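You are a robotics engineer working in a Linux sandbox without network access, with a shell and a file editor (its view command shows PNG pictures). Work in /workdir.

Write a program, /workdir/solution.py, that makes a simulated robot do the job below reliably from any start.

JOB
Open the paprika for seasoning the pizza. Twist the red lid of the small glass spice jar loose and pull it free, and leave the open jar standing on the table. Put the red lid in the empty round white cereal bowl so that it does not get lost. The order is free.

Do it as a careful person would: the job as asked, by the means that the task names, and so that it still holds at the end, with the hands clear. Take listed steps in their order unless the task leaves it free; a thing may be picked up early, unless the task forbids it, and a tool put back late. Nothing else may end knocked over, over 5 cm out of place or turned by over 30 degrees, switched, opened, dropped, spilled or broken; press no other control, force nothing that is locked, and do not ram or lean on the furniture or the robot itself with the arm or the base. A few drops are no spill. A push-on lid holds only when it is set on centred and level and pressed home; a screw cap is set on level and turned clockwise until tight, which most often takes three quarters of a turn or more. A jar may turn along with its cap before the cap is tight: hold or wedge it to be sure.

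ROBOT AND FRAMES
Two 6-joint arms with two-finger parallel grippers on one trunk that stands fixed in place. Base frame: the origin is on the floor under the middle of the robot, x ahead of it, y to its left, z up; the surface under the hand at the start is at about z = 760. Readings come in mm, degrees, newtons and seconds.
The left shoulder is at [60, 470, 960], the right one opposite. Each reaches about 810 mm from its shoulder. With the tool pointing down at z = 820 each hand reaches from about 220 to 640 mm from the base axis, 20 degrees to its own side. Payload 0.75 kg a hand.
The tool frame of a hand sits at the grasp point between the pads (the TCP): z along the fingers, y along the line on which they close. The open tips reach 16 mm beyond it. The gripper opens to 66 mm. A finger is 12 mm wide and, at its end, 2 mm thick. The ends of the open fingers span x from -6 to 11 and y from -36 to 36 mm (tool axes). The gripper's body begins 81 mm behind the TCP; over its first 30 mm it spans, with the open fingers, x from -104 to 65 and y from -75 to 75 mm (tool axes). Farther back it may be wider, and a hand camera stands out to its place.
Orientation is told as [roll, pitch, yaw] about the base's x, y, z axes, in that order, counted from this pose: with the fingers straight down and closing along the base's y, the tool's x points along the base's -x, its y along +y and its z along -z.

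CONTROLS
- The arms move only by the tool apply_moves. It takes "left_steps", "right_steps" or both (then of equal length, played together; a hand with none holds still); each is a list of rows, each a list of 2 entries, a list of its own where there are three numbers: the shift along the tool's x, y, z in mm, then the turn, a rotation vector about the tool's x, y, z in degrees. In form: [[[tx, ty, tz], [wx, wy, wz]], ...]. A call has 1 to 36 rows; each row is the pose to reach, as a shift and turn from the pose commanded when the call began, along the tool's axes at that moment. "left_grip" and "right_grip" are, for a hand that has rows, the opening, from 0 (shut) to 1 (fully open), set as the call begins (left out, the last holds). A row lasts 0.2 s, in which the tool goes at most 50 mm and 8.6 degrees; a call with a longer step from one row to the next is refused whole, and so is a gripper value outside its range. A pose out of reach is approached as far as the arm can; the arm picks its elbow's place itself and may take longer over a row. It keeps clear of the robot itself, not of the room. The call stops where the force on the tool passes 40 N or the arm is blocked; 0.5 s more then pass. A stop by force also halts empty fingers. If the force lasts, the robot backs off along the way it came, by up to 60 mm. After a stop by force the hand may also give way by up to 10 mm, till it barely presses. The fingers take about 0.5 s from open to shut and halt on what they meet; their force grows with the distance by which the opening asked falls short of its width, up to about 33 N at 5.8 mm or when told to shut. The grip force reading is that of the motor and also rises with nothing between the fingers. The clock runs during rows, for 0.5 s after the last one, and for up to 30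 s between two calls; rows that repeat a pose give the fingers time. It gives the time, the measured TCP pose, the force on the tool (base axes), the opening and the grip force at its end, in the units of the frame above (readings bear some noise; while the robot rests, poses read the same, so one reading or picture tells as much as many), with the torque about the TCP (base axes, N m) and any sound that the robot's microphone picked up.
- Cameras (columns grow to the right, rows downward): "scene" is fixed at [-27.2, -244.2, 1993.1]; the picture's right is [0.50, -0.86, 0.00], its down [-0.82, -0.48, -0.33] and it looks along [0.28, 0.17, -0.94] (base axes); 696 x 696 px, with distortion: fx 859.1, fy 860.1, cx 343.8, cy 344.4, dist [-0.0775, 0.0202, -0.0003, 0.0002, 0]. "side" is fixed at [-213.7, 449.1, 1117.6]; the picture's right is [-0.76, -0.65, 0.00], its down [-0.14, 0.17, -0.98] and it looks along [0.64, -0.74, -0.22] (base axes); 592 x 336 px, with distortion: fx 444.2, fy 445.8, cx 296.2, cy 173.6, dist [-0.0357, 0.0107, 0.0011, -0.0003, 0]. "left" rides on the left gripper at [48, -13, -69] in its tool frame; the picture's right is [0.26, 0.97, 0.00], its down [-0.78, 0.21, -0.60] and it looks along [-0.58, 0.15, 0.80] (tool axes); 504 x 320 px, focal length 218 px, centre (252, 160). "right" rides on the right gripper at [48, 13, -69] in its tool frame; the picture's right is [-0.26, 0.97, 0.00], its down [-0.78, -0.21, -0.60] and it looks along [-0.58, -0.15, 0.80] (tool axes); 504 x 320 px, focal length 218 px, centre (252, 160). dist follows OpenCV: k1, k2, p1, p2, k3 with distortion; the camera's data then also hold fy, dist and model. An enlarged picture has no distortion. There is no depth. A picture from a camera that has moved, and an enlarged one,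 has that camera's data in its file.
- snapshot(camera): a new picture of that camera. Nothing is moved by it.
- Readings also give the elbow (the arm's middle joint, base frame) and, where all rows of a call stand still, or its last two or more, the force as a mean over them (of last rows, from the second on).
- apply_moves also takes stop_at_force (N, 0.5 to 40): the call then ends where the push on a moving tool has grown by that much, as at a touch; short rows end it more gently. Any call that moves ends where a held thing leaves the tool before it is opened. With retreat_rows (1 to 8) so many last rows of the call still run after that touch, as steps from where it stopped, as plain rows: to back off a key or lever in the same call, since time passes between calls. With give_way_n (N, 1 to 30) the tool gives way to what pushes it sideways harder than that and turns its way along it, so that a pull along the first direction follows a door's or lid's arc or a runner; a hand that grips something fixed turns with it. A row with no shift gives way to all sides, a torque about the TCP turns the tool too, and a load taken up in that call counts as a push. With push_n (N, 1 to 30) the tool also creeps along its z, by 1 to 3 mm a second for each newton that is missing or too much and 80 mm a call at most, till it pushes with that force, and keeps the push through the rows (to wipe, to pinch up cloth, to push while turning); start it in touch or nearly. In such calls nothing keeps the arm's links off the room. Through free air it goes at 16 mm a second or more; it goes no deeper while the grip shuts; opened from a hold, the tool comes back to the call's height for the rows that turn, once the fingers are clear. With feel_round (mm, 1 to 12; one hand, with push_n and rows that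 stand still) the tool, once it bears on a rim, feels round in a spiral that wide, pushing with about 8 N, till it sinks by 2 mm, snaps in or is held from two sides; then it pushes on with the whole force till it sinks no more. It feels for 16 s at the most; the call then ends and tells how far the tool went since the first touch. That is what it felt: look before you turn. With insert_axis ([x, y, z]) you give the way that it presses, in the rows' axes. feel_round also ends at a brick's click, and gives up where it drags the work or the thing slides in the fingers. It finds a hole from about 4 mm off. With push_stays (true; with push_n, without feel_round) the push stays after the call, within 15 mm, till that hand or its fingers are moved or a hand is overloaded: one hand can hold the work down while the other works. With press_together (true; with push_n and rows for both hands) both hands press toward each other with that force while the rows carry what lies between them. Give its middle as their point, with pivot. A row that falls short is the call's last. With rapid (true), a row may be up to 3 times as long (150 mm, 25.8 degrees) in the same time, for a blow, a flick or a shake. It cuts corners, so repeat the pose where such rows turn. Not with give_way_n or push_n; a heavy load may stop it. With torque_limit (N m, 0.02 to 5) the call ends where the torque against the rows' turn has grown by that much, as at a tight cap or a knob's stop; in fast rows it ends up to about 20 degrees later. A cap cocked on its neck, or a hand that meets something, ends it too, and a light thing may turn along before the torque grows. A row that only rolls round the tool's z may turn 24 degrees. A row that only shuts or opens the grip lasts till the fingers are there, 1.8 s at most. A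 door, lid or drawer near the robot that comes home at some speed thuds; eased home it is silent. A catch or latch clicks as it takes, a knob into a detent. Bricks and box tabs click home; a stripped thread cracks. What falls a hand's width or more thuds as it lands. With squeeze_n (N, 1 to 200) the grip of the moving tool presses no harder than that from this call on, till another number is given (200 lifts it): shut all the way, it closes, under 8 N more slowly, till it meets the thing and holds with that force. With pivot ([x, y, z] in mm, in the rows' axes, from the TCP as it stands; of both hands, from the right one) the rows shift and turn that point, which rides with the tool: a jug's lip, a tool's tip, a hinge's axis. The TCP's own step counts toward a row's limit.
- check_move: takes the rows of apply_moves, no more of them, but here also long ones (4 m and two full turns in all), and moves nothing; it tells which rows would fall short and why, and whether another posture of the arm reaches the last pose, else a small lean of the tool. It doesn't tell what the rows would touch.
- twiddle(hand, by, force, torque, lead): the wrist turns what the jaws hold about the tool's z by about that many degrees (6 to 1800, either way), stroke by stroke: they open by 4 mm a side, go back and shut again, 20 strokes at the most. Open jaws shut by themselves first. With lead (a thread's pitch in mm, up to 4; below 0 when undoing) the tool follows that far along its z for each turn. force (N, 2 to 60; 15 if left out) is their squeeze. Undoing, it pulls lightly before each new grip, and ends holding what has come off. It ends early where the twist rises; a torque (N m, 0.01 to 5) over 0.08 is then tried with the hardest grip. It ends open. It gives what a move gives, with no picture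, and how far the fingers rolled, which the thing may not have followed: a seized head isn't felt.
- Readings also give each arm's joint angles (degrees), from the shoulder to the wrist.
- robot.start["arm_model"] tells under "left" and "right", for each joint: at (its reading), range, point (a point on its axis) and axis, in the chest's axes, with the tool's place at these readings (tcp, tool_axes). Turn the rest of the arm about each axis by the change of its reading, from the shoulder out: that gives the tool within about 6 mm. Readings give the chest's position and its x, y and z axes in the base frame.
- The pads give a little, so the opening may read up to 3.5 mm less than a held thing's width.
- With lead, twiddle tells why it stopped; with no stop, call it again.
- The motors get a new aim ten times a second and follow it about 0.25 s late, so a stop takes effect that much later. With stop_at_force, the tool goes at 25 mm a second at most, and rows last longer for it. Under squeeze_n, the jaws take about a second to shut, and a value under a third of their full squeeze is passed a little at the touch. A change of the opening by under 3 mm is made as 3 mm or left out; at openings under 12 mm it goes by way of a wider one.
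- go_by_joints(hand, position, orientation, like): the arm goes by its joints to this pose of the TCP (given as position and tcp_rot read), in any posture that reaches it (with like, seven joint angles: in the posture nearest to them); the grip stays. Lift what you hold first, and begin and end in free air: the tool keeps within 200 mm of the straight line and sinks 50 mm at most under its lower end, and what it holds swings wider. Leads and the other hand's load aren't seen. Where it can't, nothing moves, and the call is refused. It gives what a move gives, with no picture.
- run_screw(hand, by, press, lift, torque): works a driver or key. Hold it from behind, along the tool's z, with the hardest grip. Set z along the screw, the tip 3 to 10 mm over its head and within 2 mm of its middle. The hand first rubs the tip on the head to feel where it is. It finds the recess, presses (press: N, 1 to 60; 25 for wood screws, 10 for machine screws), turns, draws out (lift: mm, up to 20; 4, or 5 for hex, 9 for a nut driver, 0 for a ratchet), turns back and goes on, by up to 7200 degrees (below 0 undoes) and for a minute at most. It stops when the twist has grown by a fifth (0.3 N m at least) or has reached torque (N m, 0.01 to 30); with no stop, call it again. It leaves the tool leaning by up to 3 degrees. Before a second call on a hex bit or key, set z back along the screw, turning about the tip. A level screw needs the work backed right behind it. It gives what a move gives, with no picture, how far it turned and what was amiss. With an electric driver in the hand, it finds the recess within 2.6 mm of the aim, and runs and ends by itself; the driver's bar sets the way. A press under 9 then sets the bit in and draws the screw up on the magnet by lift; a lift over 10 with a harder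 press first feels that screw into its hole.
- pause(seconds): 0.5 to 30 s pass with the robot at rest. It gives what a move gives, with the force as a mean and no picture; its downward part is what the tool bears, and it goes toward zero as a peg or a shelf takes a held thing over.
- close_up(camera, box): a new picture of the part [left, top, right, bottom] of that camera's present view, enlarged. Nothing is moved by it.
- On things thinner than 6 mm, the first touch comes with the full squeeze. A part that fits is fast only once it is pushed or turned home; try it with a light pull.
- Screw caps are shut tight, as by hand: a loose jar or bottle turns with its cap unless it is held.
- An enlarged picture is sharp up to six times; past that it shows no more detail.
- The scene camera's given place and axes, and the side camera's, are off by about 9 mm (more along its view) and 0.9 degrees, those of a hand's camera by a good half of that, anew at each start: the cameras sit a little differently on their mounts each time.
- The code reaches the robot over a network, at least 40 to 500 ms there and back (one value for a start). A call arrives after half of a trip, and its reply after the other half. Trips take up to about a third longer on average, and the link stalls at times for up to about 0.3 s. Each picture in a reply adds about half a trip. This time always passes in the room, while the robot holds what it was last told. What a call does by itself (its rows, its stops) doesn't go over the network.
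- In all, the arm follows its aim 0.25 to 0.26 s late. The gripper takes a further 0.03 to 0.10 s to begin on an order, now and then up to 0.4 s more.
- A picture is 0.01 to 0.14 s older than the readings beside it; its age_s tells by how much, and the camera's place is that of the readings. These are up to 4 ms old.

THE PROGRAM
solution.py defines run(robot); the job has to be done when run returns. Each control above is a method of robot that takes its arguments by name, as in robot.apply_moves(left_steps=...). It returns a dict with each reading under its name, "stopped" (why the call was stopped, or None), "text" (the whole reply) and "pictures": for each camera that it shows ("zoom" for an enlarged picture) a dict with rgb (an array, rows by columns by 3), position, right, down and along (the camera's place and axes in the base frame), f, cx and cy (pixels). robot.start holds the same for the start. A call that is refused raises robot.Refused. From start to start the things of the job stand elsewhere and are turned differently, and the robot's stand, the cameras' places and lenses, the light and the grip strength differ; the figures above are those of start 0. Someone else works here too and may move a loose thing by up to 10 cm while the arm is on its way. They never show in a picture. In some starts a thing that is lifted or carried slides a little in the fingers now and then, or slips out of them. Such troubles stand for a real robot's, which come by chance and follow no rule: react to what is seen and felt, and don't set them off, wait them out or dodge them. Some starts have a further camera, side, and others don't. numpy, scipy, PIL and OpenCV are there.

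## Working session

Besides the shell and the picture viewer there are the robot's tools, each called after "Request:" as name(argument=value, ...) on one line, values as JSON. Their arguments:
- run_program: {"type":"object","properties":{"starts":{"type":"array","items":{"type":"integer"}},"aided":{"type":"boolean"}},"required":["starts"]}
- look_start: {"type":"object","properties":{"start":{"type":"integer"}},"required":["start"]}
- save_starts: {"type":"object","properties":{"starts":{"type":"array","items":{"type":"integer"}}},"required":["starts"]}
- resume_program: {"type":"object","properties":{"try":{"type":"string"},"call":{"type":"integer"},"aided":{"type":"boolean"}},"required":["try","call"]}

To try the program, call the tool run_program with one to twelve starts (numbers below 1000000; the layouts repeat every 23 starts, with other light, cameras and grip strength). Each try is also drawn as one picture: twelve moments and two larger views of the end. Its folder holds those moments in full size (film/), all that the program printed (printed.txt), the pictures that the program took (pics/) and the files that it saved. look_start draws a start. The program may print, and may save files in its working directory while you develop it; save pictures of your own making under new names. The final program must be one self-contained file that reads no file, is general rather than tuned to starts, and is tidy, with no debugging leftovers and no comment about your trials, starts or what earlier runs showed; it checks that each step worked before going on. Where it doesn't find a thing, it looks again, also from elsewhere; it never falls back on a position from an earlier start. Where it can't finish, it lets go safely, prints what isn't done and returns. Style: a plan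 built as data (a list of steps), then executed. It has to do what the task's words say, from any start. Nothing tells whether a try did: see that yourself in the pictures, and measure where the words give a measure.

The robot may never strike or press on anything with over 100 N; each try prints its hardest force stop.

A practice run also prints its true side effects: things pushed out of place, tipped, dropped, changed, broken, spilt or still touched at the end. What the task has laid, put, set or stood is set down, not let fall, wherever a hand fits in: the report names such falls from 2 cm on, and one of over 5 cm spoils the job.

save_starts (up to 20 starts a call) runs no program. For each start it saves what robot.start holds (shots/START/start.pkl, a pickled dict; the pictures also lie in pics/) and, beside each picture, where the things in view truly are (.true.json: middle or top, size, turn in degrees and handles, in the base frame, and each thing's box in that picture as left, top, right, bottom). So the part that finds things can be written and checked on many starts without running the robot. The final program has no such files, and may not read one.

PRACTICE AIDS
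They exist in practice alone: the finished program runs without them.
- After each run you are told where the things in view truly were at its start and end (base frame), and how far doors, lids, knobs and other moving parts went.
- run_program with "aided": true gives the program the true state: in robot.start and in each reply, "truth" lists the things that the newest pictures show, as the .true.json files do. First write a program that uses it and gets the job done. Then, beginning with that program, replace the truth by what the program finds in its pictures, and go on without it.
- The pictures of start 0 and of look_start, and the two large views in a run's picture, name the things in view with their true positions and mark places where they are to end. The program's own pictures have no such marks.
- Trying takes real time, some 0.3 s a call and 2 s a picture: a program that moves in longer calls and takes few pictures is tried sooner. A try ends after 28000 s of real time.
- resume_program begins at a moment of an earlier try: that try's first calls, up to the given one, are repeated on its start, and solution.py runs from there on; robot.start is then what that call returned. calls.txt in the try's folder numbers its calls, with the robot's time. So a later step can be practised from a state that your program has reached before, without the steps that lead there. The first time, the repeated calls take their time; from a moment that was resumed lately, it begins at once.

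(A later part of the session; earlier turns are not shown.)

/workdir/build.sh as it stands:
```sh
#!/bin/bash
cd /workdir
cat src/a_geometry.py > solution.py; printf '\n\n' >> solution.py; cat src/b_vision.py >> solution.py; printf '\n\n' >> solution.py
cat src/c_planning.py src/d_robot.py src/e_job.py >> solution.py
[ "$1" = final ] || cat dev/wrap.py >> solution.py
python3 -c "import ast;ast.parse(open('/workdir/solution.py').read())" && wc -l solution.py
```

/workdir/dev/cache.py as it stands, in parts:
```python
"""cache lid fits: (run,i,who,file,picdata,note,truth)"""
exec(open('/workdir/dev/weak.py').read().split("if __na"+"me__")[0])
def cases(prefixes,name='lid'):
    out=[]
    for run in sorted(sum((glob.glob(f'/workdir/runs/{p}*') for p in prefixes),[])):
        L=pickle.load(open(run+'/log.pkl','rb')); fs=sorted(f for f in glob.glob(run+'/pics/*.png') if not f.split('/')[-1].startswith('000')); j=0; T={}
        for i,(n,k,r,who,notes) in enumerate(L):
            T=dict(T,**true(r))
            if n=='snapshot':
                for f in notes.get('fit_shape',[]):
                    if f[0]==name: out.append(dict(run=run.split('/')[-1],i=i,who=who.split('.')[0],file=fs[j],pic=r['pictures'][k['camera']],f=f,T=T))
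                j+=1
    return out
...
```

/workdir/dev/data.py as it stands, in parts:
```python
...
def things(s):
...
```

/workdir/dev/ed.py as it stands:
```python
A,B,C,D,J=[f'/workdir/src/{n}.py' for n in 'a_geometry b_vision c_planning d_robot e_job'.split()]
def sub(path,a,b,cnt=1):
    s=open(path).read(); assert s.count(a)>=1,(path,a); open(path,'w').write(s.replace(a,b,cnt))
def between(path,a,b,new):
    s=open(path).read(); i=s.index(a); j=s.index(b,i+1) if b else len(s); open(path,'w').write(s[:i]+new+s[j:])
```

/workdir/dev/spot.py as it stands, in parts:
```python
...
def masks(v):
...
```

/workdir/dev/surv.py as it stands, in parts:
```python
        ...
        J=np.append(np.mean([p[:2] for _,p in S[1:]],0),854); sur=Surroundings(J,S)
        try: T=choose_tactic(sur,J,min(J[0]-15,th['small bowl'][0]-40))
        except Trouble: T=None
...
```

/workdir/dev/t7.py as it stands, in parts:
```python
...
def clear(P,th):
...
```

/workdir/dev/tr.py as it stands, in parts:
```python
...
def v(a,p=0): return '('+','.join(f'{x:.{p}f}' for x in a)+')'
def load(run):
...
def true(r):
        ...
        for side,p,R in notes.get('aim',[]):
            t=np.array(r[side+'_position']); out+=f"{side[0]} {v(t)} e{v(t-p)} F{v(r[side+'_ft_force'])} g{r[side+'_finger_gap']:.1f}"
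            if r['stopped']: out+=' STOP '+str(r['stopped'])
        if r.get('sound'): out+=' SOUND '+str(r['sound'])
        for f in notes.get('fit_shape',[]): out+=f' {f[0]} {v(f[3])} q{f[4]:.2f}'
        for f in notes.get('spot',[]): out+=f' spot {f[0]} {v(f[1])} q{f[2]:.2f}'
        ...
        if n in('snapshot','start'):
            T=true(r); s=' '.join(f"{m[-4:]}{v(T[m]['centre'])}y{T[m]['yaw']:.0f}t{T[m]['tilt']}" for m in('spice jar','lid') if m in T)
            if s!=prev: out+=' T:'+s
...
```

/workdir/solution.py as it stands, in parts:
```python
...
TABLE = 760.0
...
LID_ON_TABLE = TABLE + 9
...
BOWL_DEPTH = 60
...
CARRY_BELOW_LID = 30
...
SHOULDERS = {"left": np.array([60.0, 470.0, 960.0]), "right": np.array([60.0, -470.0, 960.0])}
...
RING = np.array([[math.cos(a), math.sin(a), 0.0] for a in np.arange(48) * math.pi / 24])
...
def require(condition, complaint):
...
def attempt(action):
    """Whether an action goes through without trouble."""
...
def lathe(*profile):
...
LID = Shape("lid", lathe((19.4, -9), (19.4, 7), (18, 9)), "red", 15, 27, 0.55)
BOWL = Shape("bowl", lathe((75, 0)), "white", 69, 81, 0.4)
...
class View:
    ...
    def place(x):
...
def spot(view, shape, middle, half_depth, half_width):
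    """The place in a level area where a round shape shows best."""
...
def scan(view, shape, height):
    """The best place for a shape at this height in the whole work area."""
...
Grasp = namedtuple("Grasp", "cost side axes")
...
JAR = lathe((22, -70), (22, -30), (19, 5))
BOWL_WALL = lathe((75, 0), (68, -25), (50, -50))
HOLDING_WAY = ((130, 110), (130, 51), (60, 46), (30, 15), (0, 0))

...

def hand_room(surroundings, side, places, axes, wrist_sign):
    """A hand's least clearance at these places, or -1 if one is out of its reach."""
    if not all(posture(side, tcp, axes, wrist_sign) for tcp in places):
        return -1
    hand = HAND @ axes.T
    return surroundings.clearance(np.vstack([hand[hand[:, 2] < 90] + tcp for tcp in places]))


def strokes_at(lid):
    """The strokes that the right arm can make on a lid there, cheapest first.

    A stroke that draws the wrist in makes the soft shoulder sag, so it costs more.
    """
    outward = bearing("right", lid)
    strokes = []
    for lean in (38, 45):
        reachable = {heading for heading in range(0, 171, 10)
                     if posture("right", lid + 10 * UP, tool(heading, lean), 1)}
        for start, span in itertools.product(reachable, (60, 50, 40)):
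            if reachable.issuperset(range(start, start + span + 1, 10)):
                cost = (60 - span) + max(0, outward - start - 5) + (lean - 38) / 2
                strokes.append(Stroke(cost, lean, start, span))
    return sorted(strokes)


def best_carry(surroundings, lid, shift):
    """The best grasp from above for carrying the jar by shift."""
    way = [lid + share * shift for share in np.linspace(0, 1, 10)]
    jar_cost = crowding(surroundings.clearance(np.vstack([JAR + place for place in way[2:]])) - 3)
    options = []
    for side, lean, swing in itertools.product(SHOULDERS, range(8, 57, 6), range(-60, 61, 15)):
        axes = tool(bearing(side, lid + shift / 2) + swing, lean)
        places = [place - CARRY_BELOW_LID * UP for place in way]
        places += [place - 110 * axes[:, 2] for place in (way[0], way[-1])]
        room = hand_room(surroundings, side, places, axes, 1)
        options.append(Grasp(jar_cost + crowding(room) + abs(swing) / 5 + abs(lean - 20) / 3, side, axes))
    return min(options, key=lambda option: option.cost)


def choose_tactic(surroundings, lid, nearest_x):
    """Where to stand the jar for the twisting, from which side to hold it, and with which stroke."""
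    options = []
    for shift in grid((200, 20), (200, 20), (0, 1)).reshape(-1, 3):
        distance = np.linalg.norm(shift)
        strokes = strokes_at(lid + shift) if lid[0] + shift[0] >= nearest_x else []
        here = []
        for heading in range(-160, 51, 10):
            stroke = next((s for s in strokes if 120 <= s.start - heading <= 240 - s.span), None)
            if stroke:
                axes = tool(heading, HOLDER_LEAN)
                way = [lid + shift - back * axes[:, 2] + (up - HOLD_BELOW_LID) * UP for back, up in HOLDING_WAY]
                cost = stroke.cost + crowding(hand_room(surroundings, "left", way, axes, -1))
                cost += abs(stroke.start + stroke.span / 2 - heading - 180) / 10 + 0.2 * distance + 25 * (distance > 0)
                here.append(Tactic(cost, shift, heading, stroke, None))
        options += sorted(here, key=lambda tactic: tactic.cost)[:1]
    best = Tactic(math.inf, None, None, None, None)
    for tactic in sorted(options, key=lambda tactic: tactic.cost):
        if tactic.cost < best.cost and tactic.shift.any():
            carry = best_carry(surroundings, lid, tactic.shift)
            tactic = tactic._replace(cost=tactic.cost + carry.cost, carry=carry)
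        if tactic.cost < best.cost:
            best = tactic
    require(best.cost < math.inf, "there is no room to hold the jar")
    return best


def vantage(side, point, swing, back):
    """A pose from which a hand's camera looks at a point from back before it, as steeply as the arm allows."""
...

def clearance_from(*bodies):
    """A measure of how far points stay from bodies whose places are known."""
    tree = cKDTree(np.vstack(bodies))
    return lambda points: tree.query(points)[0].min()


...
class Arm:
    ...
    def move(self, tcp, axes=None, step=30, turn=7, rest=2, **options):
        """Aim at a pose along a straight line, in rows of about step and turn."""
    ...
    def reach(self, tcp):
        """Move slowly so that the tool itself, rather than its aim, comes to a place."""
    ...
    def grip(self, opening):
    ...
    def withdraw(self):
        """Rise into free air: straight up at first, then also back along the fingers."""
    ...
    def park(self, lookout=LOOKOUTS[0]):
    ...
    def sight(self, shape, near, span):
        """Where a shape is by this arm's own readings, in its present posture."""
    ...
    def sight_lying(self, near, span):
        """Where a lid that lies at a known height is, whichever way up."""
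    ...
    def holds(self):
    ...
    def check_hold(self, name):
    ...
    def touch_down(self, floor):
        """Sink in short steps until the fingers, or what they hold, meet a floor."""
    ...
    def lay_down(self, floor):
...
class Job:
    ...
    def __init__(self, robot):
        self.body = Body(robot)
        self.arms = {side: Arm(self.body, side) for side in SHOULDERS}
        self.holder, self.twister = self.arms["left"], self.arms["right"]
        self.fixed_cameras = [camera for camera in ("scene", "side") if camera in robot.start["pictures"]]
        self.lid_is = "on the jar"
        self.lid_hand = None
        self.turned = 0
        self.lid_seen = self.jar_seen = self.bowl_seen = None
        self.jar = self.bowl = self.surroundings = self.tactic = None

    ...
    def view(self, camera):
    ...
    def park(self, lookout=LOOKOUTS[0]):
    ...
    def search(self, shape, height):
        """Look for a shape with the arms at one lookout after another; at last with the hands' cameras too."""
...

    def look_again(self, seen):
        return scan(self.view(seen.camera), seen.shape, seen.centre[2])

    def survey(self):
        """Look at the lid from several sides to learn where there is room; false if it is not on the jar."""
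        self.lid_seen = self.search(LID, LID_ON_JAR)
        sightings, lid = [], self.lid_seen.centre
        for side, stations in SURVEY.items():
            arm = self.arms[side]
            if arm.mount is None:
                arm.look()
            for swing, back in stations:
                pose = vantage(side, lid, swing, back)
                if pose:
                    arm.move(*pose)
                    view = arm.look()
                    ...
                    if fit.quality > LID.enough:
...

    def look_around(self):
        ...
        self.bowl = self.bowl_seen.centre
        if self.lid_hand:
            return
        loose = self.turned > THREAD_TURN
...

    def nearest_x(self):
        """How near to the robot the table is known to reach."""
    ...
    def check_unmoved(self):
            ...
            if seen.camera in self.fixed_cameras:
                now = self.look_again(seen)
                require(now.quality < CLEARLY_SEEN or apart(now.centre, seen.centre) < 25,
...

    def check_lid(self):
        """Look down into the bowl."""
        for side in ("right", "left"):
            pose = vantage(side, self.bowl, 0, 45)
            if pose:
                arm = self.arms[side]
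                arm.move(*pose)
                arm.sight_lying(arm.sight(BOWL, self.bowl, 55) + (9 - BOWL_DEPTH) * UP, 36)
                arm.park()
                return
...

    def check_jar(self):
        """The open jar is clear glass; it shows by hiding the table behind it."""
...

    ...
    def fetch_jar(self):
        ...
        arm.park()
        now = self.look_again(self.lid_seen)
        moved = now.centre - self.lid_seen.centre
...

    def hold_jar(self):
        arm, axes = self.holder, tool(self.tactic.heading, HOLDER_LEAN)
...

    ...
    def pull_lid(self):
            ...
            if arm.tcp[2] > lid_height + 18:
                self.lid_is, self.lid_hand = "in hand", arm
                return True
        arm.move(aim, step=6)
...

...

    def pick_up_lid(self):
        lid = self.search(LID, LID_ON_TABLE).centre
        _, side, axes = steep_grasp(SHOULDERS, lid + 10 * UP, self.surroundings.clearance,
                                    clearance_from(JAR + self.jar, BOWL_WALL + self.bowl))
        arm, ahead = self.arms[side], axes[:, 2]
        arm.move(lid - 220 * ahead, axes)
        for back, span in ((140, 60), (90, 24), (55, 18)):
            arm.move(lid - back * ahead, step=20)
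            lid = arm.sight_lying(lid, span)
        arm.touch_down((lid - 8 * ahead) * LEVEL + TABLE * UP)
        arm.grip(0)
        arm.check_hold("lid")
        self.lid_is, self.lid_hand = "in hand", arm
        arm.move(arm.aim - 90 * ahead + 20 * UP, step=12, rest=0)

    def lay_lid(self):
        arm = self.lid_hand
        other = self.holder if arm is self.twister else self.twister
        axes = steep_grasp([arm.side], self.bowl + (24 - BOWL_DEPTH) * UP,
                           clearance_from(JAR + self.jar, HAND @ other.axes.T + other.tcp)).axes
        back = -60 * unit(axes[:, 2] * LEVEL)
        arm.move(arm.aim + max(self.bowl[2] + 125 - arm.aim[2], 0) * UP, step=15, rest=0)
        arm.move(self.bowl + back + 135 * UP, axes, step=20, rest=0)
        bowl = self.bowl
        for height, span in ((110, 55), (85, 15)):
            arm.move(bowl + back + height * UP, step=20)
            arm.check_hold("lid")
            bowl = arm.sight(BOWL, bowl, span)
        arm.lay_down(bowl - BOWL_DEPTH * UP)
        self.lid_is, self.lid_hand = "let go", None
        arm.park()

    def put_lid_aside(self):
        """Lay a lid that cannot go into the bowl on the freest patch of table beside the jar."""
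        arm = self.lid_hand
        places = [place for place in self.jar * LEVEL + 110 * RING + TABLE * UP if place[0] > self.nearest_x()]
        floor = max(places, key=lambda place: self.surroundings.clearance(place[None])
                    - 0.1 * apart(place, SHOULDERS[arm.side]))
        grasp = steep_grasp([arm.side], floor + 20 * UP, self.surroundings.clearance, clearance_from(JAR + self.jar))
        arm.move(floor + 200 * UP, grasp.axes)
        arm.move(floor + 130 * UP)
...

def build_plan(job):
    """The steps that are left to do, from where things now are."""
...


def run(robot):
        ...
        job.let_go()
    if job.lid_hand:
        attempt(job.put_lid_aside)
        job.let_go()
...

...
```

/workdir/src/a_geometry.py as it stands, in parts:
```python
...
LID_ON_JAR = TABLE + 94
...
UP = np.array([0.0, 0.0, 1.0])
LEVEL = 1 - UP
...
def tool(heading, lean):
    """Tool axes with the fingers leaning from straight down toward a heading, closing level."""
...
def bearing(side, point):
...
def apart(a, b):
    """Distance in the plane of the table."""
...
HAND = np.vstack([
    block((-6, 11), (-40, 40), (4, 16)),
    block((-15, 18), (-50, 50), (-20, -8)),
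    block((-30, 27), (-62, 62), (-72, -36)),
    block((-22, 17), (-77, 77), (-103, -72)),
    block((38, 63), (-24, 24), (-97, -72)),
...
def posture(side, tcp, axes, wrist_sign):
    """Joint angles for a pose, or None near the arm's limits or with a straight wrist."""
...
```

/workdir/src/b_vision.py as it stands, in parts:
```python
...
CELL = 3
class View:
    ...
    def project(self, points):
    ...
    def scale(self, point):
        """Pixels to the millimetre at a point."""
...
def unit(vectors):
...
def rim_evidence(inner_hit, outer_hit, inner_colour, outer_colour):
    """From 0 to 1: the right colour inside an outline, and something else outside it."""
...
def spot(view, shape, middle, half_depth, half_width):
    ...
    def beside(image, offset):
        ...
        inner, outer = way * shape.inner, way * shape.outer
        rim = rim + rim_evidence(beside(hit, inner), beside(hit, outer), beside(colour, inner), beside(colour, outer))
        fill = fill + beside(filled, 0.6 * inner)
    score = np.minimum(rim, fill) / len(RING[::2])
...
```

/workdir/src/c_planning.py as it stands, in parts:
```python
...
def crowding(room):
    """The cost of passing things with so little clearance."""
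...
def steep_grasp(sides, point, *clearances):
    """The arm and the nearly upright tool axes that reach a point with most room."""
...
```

```bash
cd /workdir && cat > dev/ev.py <<'E'
"""trace with truth changes on every call: ev.py run from to"""
import sys; sys.path.insert(0,'/workdir/dev')
from tr import *
run,L=load(sys.argv[1]); a=sys.argv[2]; n=int(sys.argv[3])
a=int(a) if a.isdigit() else [i for i,l in enumerate(L) if l[3].startswith(a)][0]
prev={}
for i,(nm,k,r,who,notes) in enumerate(L):
    out=''
    for side,p,R in notes.get('aim',[]):
        t=np.array(r[side+'_position']); z=R[:,2]; out+=f"{side[0]} {v(t)} e{v(t-p)} h{np.degrees(np.arctan2(z[1],z[0])):.0f} l{np.degrees(np.arccos(-z[2])):.0f} g{r[side+'_finger_gap']:.0f}"+(' STOP' if r['stopped'] else '')
    for f in notes.get('fit_shape',[]): out+=f' {f[0]} {v(f[3])} q{f[4]:.2f}'
    for f in notes.get('spot',[]): out+=f' {k.get("camera")} spot {f[0]} {v(f[1])} q{f[2]:.2f}'
    for m,t in true(r).items():
        if m in('spice jar','lid','small bowl'):
            s=f"{m[-3:]}{v(t['centre'])}t{t['tilt']}"
            if prev.get(m)!=s or i==a: out+=' '+s
            prev[m]=s
    if a<=i<a+n and out: print(i,who.replace('._dropping',''),out)
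E
python3 dev/ev.py 016_start67 pick_up 22; python3 dev/ev.py 016_start73 pick_up 24; python3 dev/ev.py 016_start65 fetch_jar.look 1;python3 dev/ev.py 016_start65 40 16
```

```text
133 pick_up_lid.search.find.view  scene spot lid (357,-12,769) q1.00 jar(362,85,810)t0 lid(348,-24,769)t180 owl(437,-97,794)t0
134 pick_up_lid l (318,54,966) e(0,2,-9) h-58 l20 g66
135 pick_up_lid l (332,32,894) e(-0,4,-6) h-58 l20 g66
137 pick_up_lid.sight_lying.look  left spot lid (351,-24,769) q1.00
138 pick_up_lid l (333,7,846) e(-2,5,-7) h-58 l20 g66
140 pick_up_lid.sight_lying.look  left spot lid (348,-27,769) q1.00
141 pick_up_lid l (340,-11,830) e(2,-0,9) h-58 l20 g66 jar(364,80,811)t6
142 pick_up_lid.sight_lying.look  jar(364,80,811)t7
143 pick_up_lid.sight_lying.look  left spot lid (348,-27,769) q1.00
144 pick_up_lid.touch_down.reach l (343,-24,779) e(-1,0,-4) h-58 l20 g66 jar(349,108,782)t90
145 pick_up_lid.touch_down l (344,-24,778) e(-1,1,-0) h-58 l20 g66
146 pick_up_lid.grip l (348,-21,777) e(4,4,-1) h-58 l20 g38 lid(355,-20,769)t180
147 pick_up_lid l (328,5,860) e(-0,3,-23) h-58 l20 g38 lid(333,6,852)t179
148 let_go.release.grip r (290,-370,1009) e(-0,-0,-1) h45 l10 g66 lid(332,6,852)t179
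149 let_go.park.withdraw l (326,7,904) e(-2,5,-28) h-58 l20 g38 lid(330,8,896)t178
150 let_go.park.withdraw l (324,10,937) e(-1,4,-28) h-58 l20 g38 lid(327,11,929)t178
151 let_go.park.travel l (292,371,1007) e(2,1,-3) h-45 l10 g38 lid(292,365,997)t172
152 look_around.search.find.view  scene spot bowl (447,-84,828) q1.00
153 let_go.release.grip r (290,-370,1010) e(-0,-0,-0) h45 l10 g66 lid(291,365,997)t172
154 look_around.search.find.view  scene spot bowl (447,-84,828) q1.00
160 pick_up_lid.search.find.view  scene spot lid (426,-57,769) q1.00 jar(448,20,810)t0 lid(426,-67,769)t180 owl(502,-164,794)t0
161 pick_up_lid l (412,83,933) e(-3,5,-9) h-85 l38 g66
162 pick_up_lid l (419,34,878) e(-0,5,-1) h-85 l38 g66 jar(450,17,811)t4
164 pick_up_lid.sight_lying.look  left spot lid (432,-72,769) q1.00
165 pick_up_lid l (424,-11,831) e(-3,6,-9) h-85 l38 g66 jar(466,-36,782)t90
167 pick_up_lid.sight_lying.look  left spot lid (432,-75,769) q1.00
168 pick_up_lid l (431,-38,818) e(2,3,6) h-85 l38 g66 jar(474,-53,781)t90
170 pick_up_lid.sight_lying.look  left spot lid (429,-75,769) q1.00
171 pick_up_lid.touch_down.reach l (425,-69,780) e(-2,4,-6) h-85 l38 g66 jar(494,-66,781)t90 owl(505,-180,794)t0
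172 pick_up_lid.touch_down l (424,-70,779) e(-2,3,-3) h-85 l38 g66
173 pick_up_lid.grip l (422,-72,778) e(-4,0,-3) h-85 l38 g36 lid(420,-67,769)t180
174 pick_up_lid l (417,-16,841) e(-5,2,-31) h-85 l38 g36 lid(415,-9,832)t178
175 let_go.release.grip r (289,-370,1007) e(-1,0,-3) h45 l10 g66
176 let_go.park.withdraw l (415,-13,885) e(-7,5,-37) h-85 l38 g36 lid(414,-6,876)t177
177 let_go.park.withdraw l (416,-2,931) e(-5,1,-34) h-85 l38 g36 lid(415,6,922)t177
178 let_go.park.travel l (290,367,1006) e(0,-3,-4) h-45 l10 g35 lid(282,378,1002)t152
179 look_around.search.find.view  scene spot bowl (504,-171,828) q1.00
180 let_go.release.grip r (289,-370,1008) e(-1,0,-2) h45 l10 g66
181 look_around.search.find.view  scene spot bowl (504,-171,828) q1.00
182 let_go.release.grip r (288,-370,1008) e(-2,0,-2) h45 l10 g66 lid(282,378,1001)t152
183 look_around.search.find.view  scene spot bowl (504,-171,828) q1.00
51 fetch_jar.look_again.view  scene spot lid (363,54,854) q0.54 jar(365,50,810)t0 lid(365,50,854)t0 owl(384,-129,794)t0
40 fetch_jar l (381,115,819) e(-2,2,-14) h-51 l20 g41 jar(380,116,810)t1 lid(381,115,855)t1 owl(384,-129,794)t0
41 fetch_jar l (382,117,835) e(-1,4,-16) h-51 l20 g41 jar(381,117,827)t2 lid(381,116,871)t2
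42 fetch_jar l (379,100,844) e(1,2,-4) h-51 l20 g41 jar(378,100,836)t0 lid(378,100,880)t0
43 fetch_jar l (373,86,838) e(-0,3,2) h-51 l20 g41 jar(372,86,830)t0 lid(372,86,874)t0
44 fetch_jar l (369,70,834) e(0,3,3) h-51 l20 g41 jar(367,70,825)t1 lid(367,70,870)t1
45 fetch_jar l (365,54,833) e(1,1,3) h-51 l20 g41 jar(363,54,824)t1 lid(363,54,869)t1
46 fetch_jar.release l (366,50,818) e(3,-2,9) h-51 l20 g41 jar(365,50,810)t0 lid(365,50,855)t0
47 fetch_jar.release.grip l (366,51,816) e(3,-2,7) h-51 l20 g66 lid(365,50,854)t0
48 fetch_jar.park.withdraw l (361,56,843) e(-2,4,-16) h-51 l20 g66
49 fetch_jar.park.withdraw l (353,67,948) e(1,0,-16) h-51 l20 g66
50 fetch_jar.park.travel l (291,369,1008) e(1,-1,-2) h-45 l10 g66
51 fetch_jar.look_again.view  scene spot lid (363,54,854) q0.54
52 let_go.release.grip r (287,-369,1008) e(-3,1,-2) h45 l10 g66
53 let_go.release.grip l (291,369,1007) e(1,-1,-3) h-45 l10 g66
54 look_around.search.find.view  scene spot bowl (378,-126,828) q1.00
55 look_around.survey.search.find.view  scene spot lid (363,54,854) q0.54
```

```bash
cd /workdir && cat > dev/scanq.py <<'E'
exec(open('/workdir/dev/cache.py').read())
def scene_cases(prefixes):
    S=[]
    for run in sorted(sum((glob.glob(f'/workdir/runs/{p}_*') for p in prefixes),[])):
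        s=int(run.split('start')[-1]); L=pickle.load(open(run+'/log.pkl','rb')); fs=[f for f in sorted(glob.glob(run+'/pics/*.png')) if not f.split('/')[-1].startswith('000')]; j=0; seen=set()
        for i,(n,k,r,who,notes) in enumerate(L):
            if n!='snapshot': continue
            f=fs[j]; j+=1
            if k['camera']=='scene' and 'lid' in true(r) and ('search' in who or who.startswith('fetch_jar.look')):
                c=np.array(true(r)['lid']['centre']); key=tuple(c//30)
                if key not in seen and abs(c[2]-854)<6: seen.add(key); S.append((f'{run[-11:]}:{i}',dict(r['pictures']['scene'],file=f),c))
    return S
def score(src,S):
    G=dict(globals()); exec(src,G); q=[]
    for tag,pic,c in S:
        w=G['View'](dict(pic,rgb=np.array(Image.open(pic['file']).convert('RGB'))) if 'file' in pic else pic); a=G['spot'](w,G['LID'],c,45,45); m=w.masks['red'].astype(np.uint8)
        cv2.circle(m,tuple(w.project(c).astype(int).tolist()),int(55*w.scale(c)),0,-1); w.masks['red']=m>0
        q.append((a.quality,G['scan'](w,G['LID'],LID_ON_JAR).quality))
    return np.array(q)
E
cat > /tmp/a.py <<'E'
exec(open('/workdir/dev/scanq.py').read())
base=open('/workdir/src/b_vision.py').read()
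S=scene_cases(['013','014','016'])
for s in range(40):
    st=pickle.load(open(f'/workdir/shots/{s}/start.pkl','rb'))['pictures']
    S+=[(f'{s}{c}',st[c],things(s%23)['lid']) for c in('scene','side') if c in st and (c=='side' or s%3==0)]
V={'now':base,'two':base.replace('rim_evidence(beside(hit, inner),','rim_evidence(beside(hit, inner) | beside(hit, inner + 3 * way) & beside(filled, inner),')}
for name,src in V.items():
    q=score(src,S); o=np.argsort(q[:,0])[:7]; d=np.argsort(-q[:,1])[:6]
    print(name,len(S),[(S[i][0],round(float(q[i,0]),2)) for i in o],'\n  distr',[(S[i][0],round(float(q[i,1]),2)) for i in d])
E
python3 /tmp/a.py
```

```text
now 88 [('016_start65:51', 0.58), ('016_start65:3', 0.79), ('9side', 0.79), ('6scene', 0.85), ('7side', 0.89), ('27side', 0.92), ('4side', 0.93)] 
  distr [('31side', 0.9), ('1side', 0.87), ('25side', 0.85), ('8side', 0.82), ('34side', 0.82), ('5side', 0.8)]
two 88 [('9side', 0.79), ('6scene', 0.85), ('7side', 0.89), ('27side', 0.92), ('4side', 0.93), ('37side', 0.94), ('18side', 0.94)] 
  distr [('31side', 0.9), ('1side', 0.87), ('25side', 0.85), ('8side', 0.82), ('34side', 0.82), ('5side', 0.81)]
```

```bash
cd /workdir && python3 - <<'E'
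exec(open('/workdir/dev/ed.py').read())
sub(B,'''        rim = rim + rim_evidence(beside(hit, inner), beside(hit, outer), beside(colour, inner), beside(colour, outer))
''','''        own = beside(hit, inner) | beside(hit, inner + CELL * way) & beside(filled, inner)
        rim = rim + rim_evidence(own, beside(hit, outer), beside(colour, inner), beside(colour, outer))
''')
E
cat > /tmp/a.py <<'E'
exec(open('/workdir/dev/hull.py').read().split("if __name__")[0])
def clear_of(points, top, radius):
    return np.maximum(np.linalg.norm((points - top)[:, :2], axis=1) - radius, points[:, 2] - top[2]).min()
def grasp(side,p,clear):
    best=math.inf
    for lean,swing in itertools.product(range(8,57,6),range(-90,91,15)):
        axes=tool(bearing(side,p)+swing,lean); places=[p-b*axes[:,2] for b in (0,40,80,140)]
        if not all(posture(side,t,axes,1) for t in places): continue
        h=HAND@axes.T; h=h[h[:,2]<90]; best=min(best,crowding(clear(np.vstack([h+t for t in places]))))
    return best<math.inf
rng=np.random.default_rng(0); R=[]
for run in sorted(glob.glob('/workdir/runs/01[34]_*')):
    L=pickle.load(open(run+'/log.pkl','rb')); T={}
    for l in L: T.update(true(l[2]))
    jar=np.append(T['spice jar']['centre'][:2],854); bowl=np.append(T['small bowl']['centre'][:2],828)
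    try: steep_grasp(['left'],bowl-36*UP); lb=True
    except Trouble: lb=False
    for _ in range(8):
        p=jar+rng.uniform(0,1)*(bowl-jar)+rng.normal(size=3)*30; p[2]=779
        if apart(p,bowl)<72: R.append((1,0,0,0,0)); continue
        if apart(p,jar)<42: p=jar*LEVEL+unit((p-jar)*LEVEL)*rng.uniform(42,80)+779*UP
        cl=lambda P:min(clear_of(P,jar+5*UP,22)-4,clear_of(P,bowl,75)+14)
        r=grasp('right',p,cl); l=grasp('left',p,cl); R.append((0,r,not r and l and lb,not r and l and not lb,not r and not l))
print(np.mean(R,0).round(2).tolist(),len(R))
E
python3 /tmp/a.py
```

```text
[0.42, 0.22, 0.03, 0.0, 0.32] 144
```

```bash
cd /workdir && python3 - <<'E'
exec(open('/workdir/dev/ed.py').read())
sub(C,'\nBOWL_WALL = lathe((75, 0), (68, -25), (50, -50))','')
between(C,'def hand_room','def strokes_at','''def clear_of(points, top, radius):
    """How far points stay from an upright cylinder."""
    return np.maximum(np.linalg.norm((points - top)[:, :2], axis=1) - radius, points[:, 2] - top[2]).min()


def hand_room(clearance, side, places, axes, wrist_sign):
    """A hand's least clearance at these places, or -1 if one is out of its reach."""
    if not all(posture(side, tcp, axes, wrist_sign) for tcp in places):
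        return -1
    hand = HAND @ axes.T
    return clearance(np.vstack([hand[hand[:, 2] < 90] + tcp for tcp in places]))


''')
between(C,'def best_carry','def choose_tactic','''def best_grasp(sides, way, below, clearance):
    """The best grasp from above, so far below the lid, that comes in, follows the lid's way and leaves."""
    options = []
    for side, lean, swing in itertools.product(sides, range(8, 57, 6), range(-90, 91, 15)):
        axes = tool(bearing(side, np.mean(way, 0)) + swing, lean)
        places = [place - below * UP for place in way]
        places += [place - back * axes[:, 2] for place in (way[0], way[-1]) for back in (55, 110)]
        room = hand_room(clearance, side, places, axes, 1)
        options.append(Grasp(crowding(room) + abs(swing) / 5 + abs(lean - 20) / 3, side, axes))
    return min(options, key=lambda option: option.cost)


def best_carry(surroundings, lid, shift):
    way = [lid + share * shift for share in np.linspace(0, 1, 10)]
    grasp = best_grasp(SHOULDERS, way, CARRY_BELOW_LID, surroundings.clearance)
    jar_room = surroundings.clearance(np.vstack([JAR + place for place in way[2:]])) - 3
    return grasp._replace(cost=grasp.cost + crowding(jar_room))


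''')
sub(C,'hand_room(surroundings, "left"','hand_room(surroundings.clearance, "left"')
between(C,'def clearance_from','','''def steep_axes(point, obstacles):
    """Nearly upright axes with which the right hand reaches a point well clear of a cloud of obstacles."""
    tree, options = cKDTree(obstacles), []
    for lean, swing in itertools.product(range(8, 39, 6), range(-90, 91, 15)):
        axes = tool(bearing("right", point) + swing, lean)
        if posture("right", point, axes, 1) and posture("right", point + 130 * UP, axes, 1):
            room = tree.query(HAND @ axes.T + point)[0].min()
            options.append((lean + abs(swing) / 8 + 2 * max(0, 35 - room), axes))
    require(options, "the place is out of the right hand's reach")
    return min(options, key=lambda option: option[0])[1]


''')
sub(J,'        self.lid_hand = None\n','')
sub(J,'''        if self.lid_hand:
            return''','''        if self.lid_is == "in hand":
            return''')
between(J,'    def check_lid','    def check_jar','''    def check_lid(self):
        """Look down into the bowl."""
        arm, pose = self.twister, vantage("right", self.bowl, 0, 45)
        require(pose, "the bowl is out of reach")
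        arm.move(*pose)
        arm.sight_lying(arm.sight(BOWL, self.bowl, 55) + (9 - BOWL_DEPTH) * UP, 36)
        arm.park()

''')
between(J,'        now = self.look_again(self.lid_seen)','    def hold_jar','''        before = self.lid_seen
        now = spot(self.view(before.camera), LID, before.centre + shift, 45, 45)
        require(now.quality > LID.enough, "the jar is not seen where it was set down")
        self.jar = self.jar + now.centre - before.centre
        self.lid_seen = self.jar_seen = before._replace(centre=now.centre)

''')
between(J,'    def look_again','    def survey','')
sub(J,'now = self.look_again(seen)','now = scan(self.view(seen.camera), seen.shape, seen.centre[2])')
sub(J,'''                self.lid_is, self.lid_hand = "in hand", arm
''','''                self.lid_is = "in hand"
''')
between(J,'    def pick_up_lid','def build_plan','''    def pick_up_lid(self):
        def clearance(points):
            """The light bowl may be nudged, but the jar would topple."""
            return min(clear_of(points, self.jar_seen.centre + 5 * UP, 22) - 6, clear_of(points, self.bowl, 75) + 14,
                       self.surroundings.clearance(points) + 14)

        arm, lid = self.twister, self.search(LID, LID_ON_TABLE).centre
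        cost, _, axes = best_grasp([arm.side], [lid], -10, clearance)
        require(cost < math.inf, "there is no room to grasp the lid")
        ahead = axes[:, 2]
        arm.move(lid - 220 * ahead + 30 * UP, axes)
        for back, span in ((140, 60), (90, 24), (55, 18)):
            arm.move(lid - back * ahead, step=20)
            lid = arm.sight_lying(lid, span)
        arm.touch_down((lid - 8 * ahead) * LEVEL + TABLE * UP)
        arm.grip(0)
        arm.check_hold("lid")
        self.lid_is = "in hand"
        arm.move(arm.aim - 90 * ahead + 20 * UP, step=12, rest=0)

    def in_the_way(self):
        return np.vstack([JAR + self.jar, HAND @ self.holder.axes.T + self.holder.tcp])

    def lay_lid(self):
        arm, bowl = self.twister, self.bowl
        axes = steep_axes(bowl + (24 - BOWL_DEPTH) * UP, self.in_the_way())
        back = -60 * unit(axes[:, 2] * LEVEL)
        arm.move(arm.aim + max(bowl[2] + 125 - arm.aim[2], 0) * UP, step=15, rest=0)
        arm.move(bowl + back + 135 * UP, axes, step=20, rest=0)
        for height, span in ((110, 55), (85, 15)):
            arm.move(bowl + back + height * UP, step=20)
            arm.check_hold("lid")
            bowl = arm.sight(BOWL, bowl, span)
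        arm.lay_down(bowl - BOWL_DEPTH * UP)
        self.lid_is = "let go"
        arm.withdraw()

    def put_lid_aside(self):
        """Lay a lid that cannot go into the bowl on the freest patch of table beside the jar."""
        arm = self.twister
        places = [place for place in self.jar * LEVEL + 120 * RING + TABLE * UP if place[0] > self.nearest_x()]
        floor = max(places, key=lambda place: self.surroundings.clearance(place[None])
                    - 0.1 * apart(place, SHOULDERS[arm.side]))
        arm.move(floor + 200 * UP, steep_axes(floor + 20 * UP, self.in_the_way()))
        arm.move(floor + 130 * UP)
        arm.lay_down(floor)
        self.lid_is = "on the table"

    def let_go(self):
        """Release the jar and clear both hands; a lid that is in hand stays there."""
        if self.lid_is == "in hand" and not self.twister.holds():
            self.lid_is = "dropped"
        for arm in (self.twister, self.holder):
            if arm is self.holder or self.lid_is != "in hand":
                attempt(arm.release)
            if not attempt(arm.park):
                attempt(arm.park)


''')
sub(J,'    if job.lid_hand:\n','    if job.lid_is == "in hand":\n')
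E
grep -n lid_hand src/*.py; ./build.sh; python3 - <<'E'
import ast,builtins
src=open('/workdir/solution.py').read().split('# ---- development logging')[0]; t=ast.parse(src)
names={n.id for n in ast.walk(t) if isinstance(n,ast.Name) and isinstance(n.ctx,ast.Load)}|{n.attr for n in ast.walk(t) if isinstance(n,ast.Attribute)}
defs={n.name for n in ast.walk(t) if isinstance(n,(ast.FunctionDef,ast.ClassDef))}|{n.id for n in ast.walk(t) if isinstance(n,ast.Name) and isinstance(n.ctx,ast.Store)}|{a.asname or a.name for n in ast.walk(t) if isinstance(n,(ast.Import,ast.ImportFrom)) for a in n.names}|{a.arg for n in ast.walk(t) if isinstance(n,ast.arguments) for a in n.args+([n.vararg] if n.vararg else [])+([n.kwarg] if n.kwarg else [])}|{n.name for n in ast.walk(t) if isinstance(n,ast.ExceptHandler)}
print('unused',defs-names); print('undefined',{n.id for n in ast.walk(t) if isinstance(n,ast.Name) and isinstance(n.ctx,ast.Load)}-defs-set(dir(builtins)))
print('long',[i+1 for i,l in enumerate(src.split('\n')) if len(l)>120])
E
```

```text
959 solution.py
unused {'__init__', '_'}
undefined set()
long []
```

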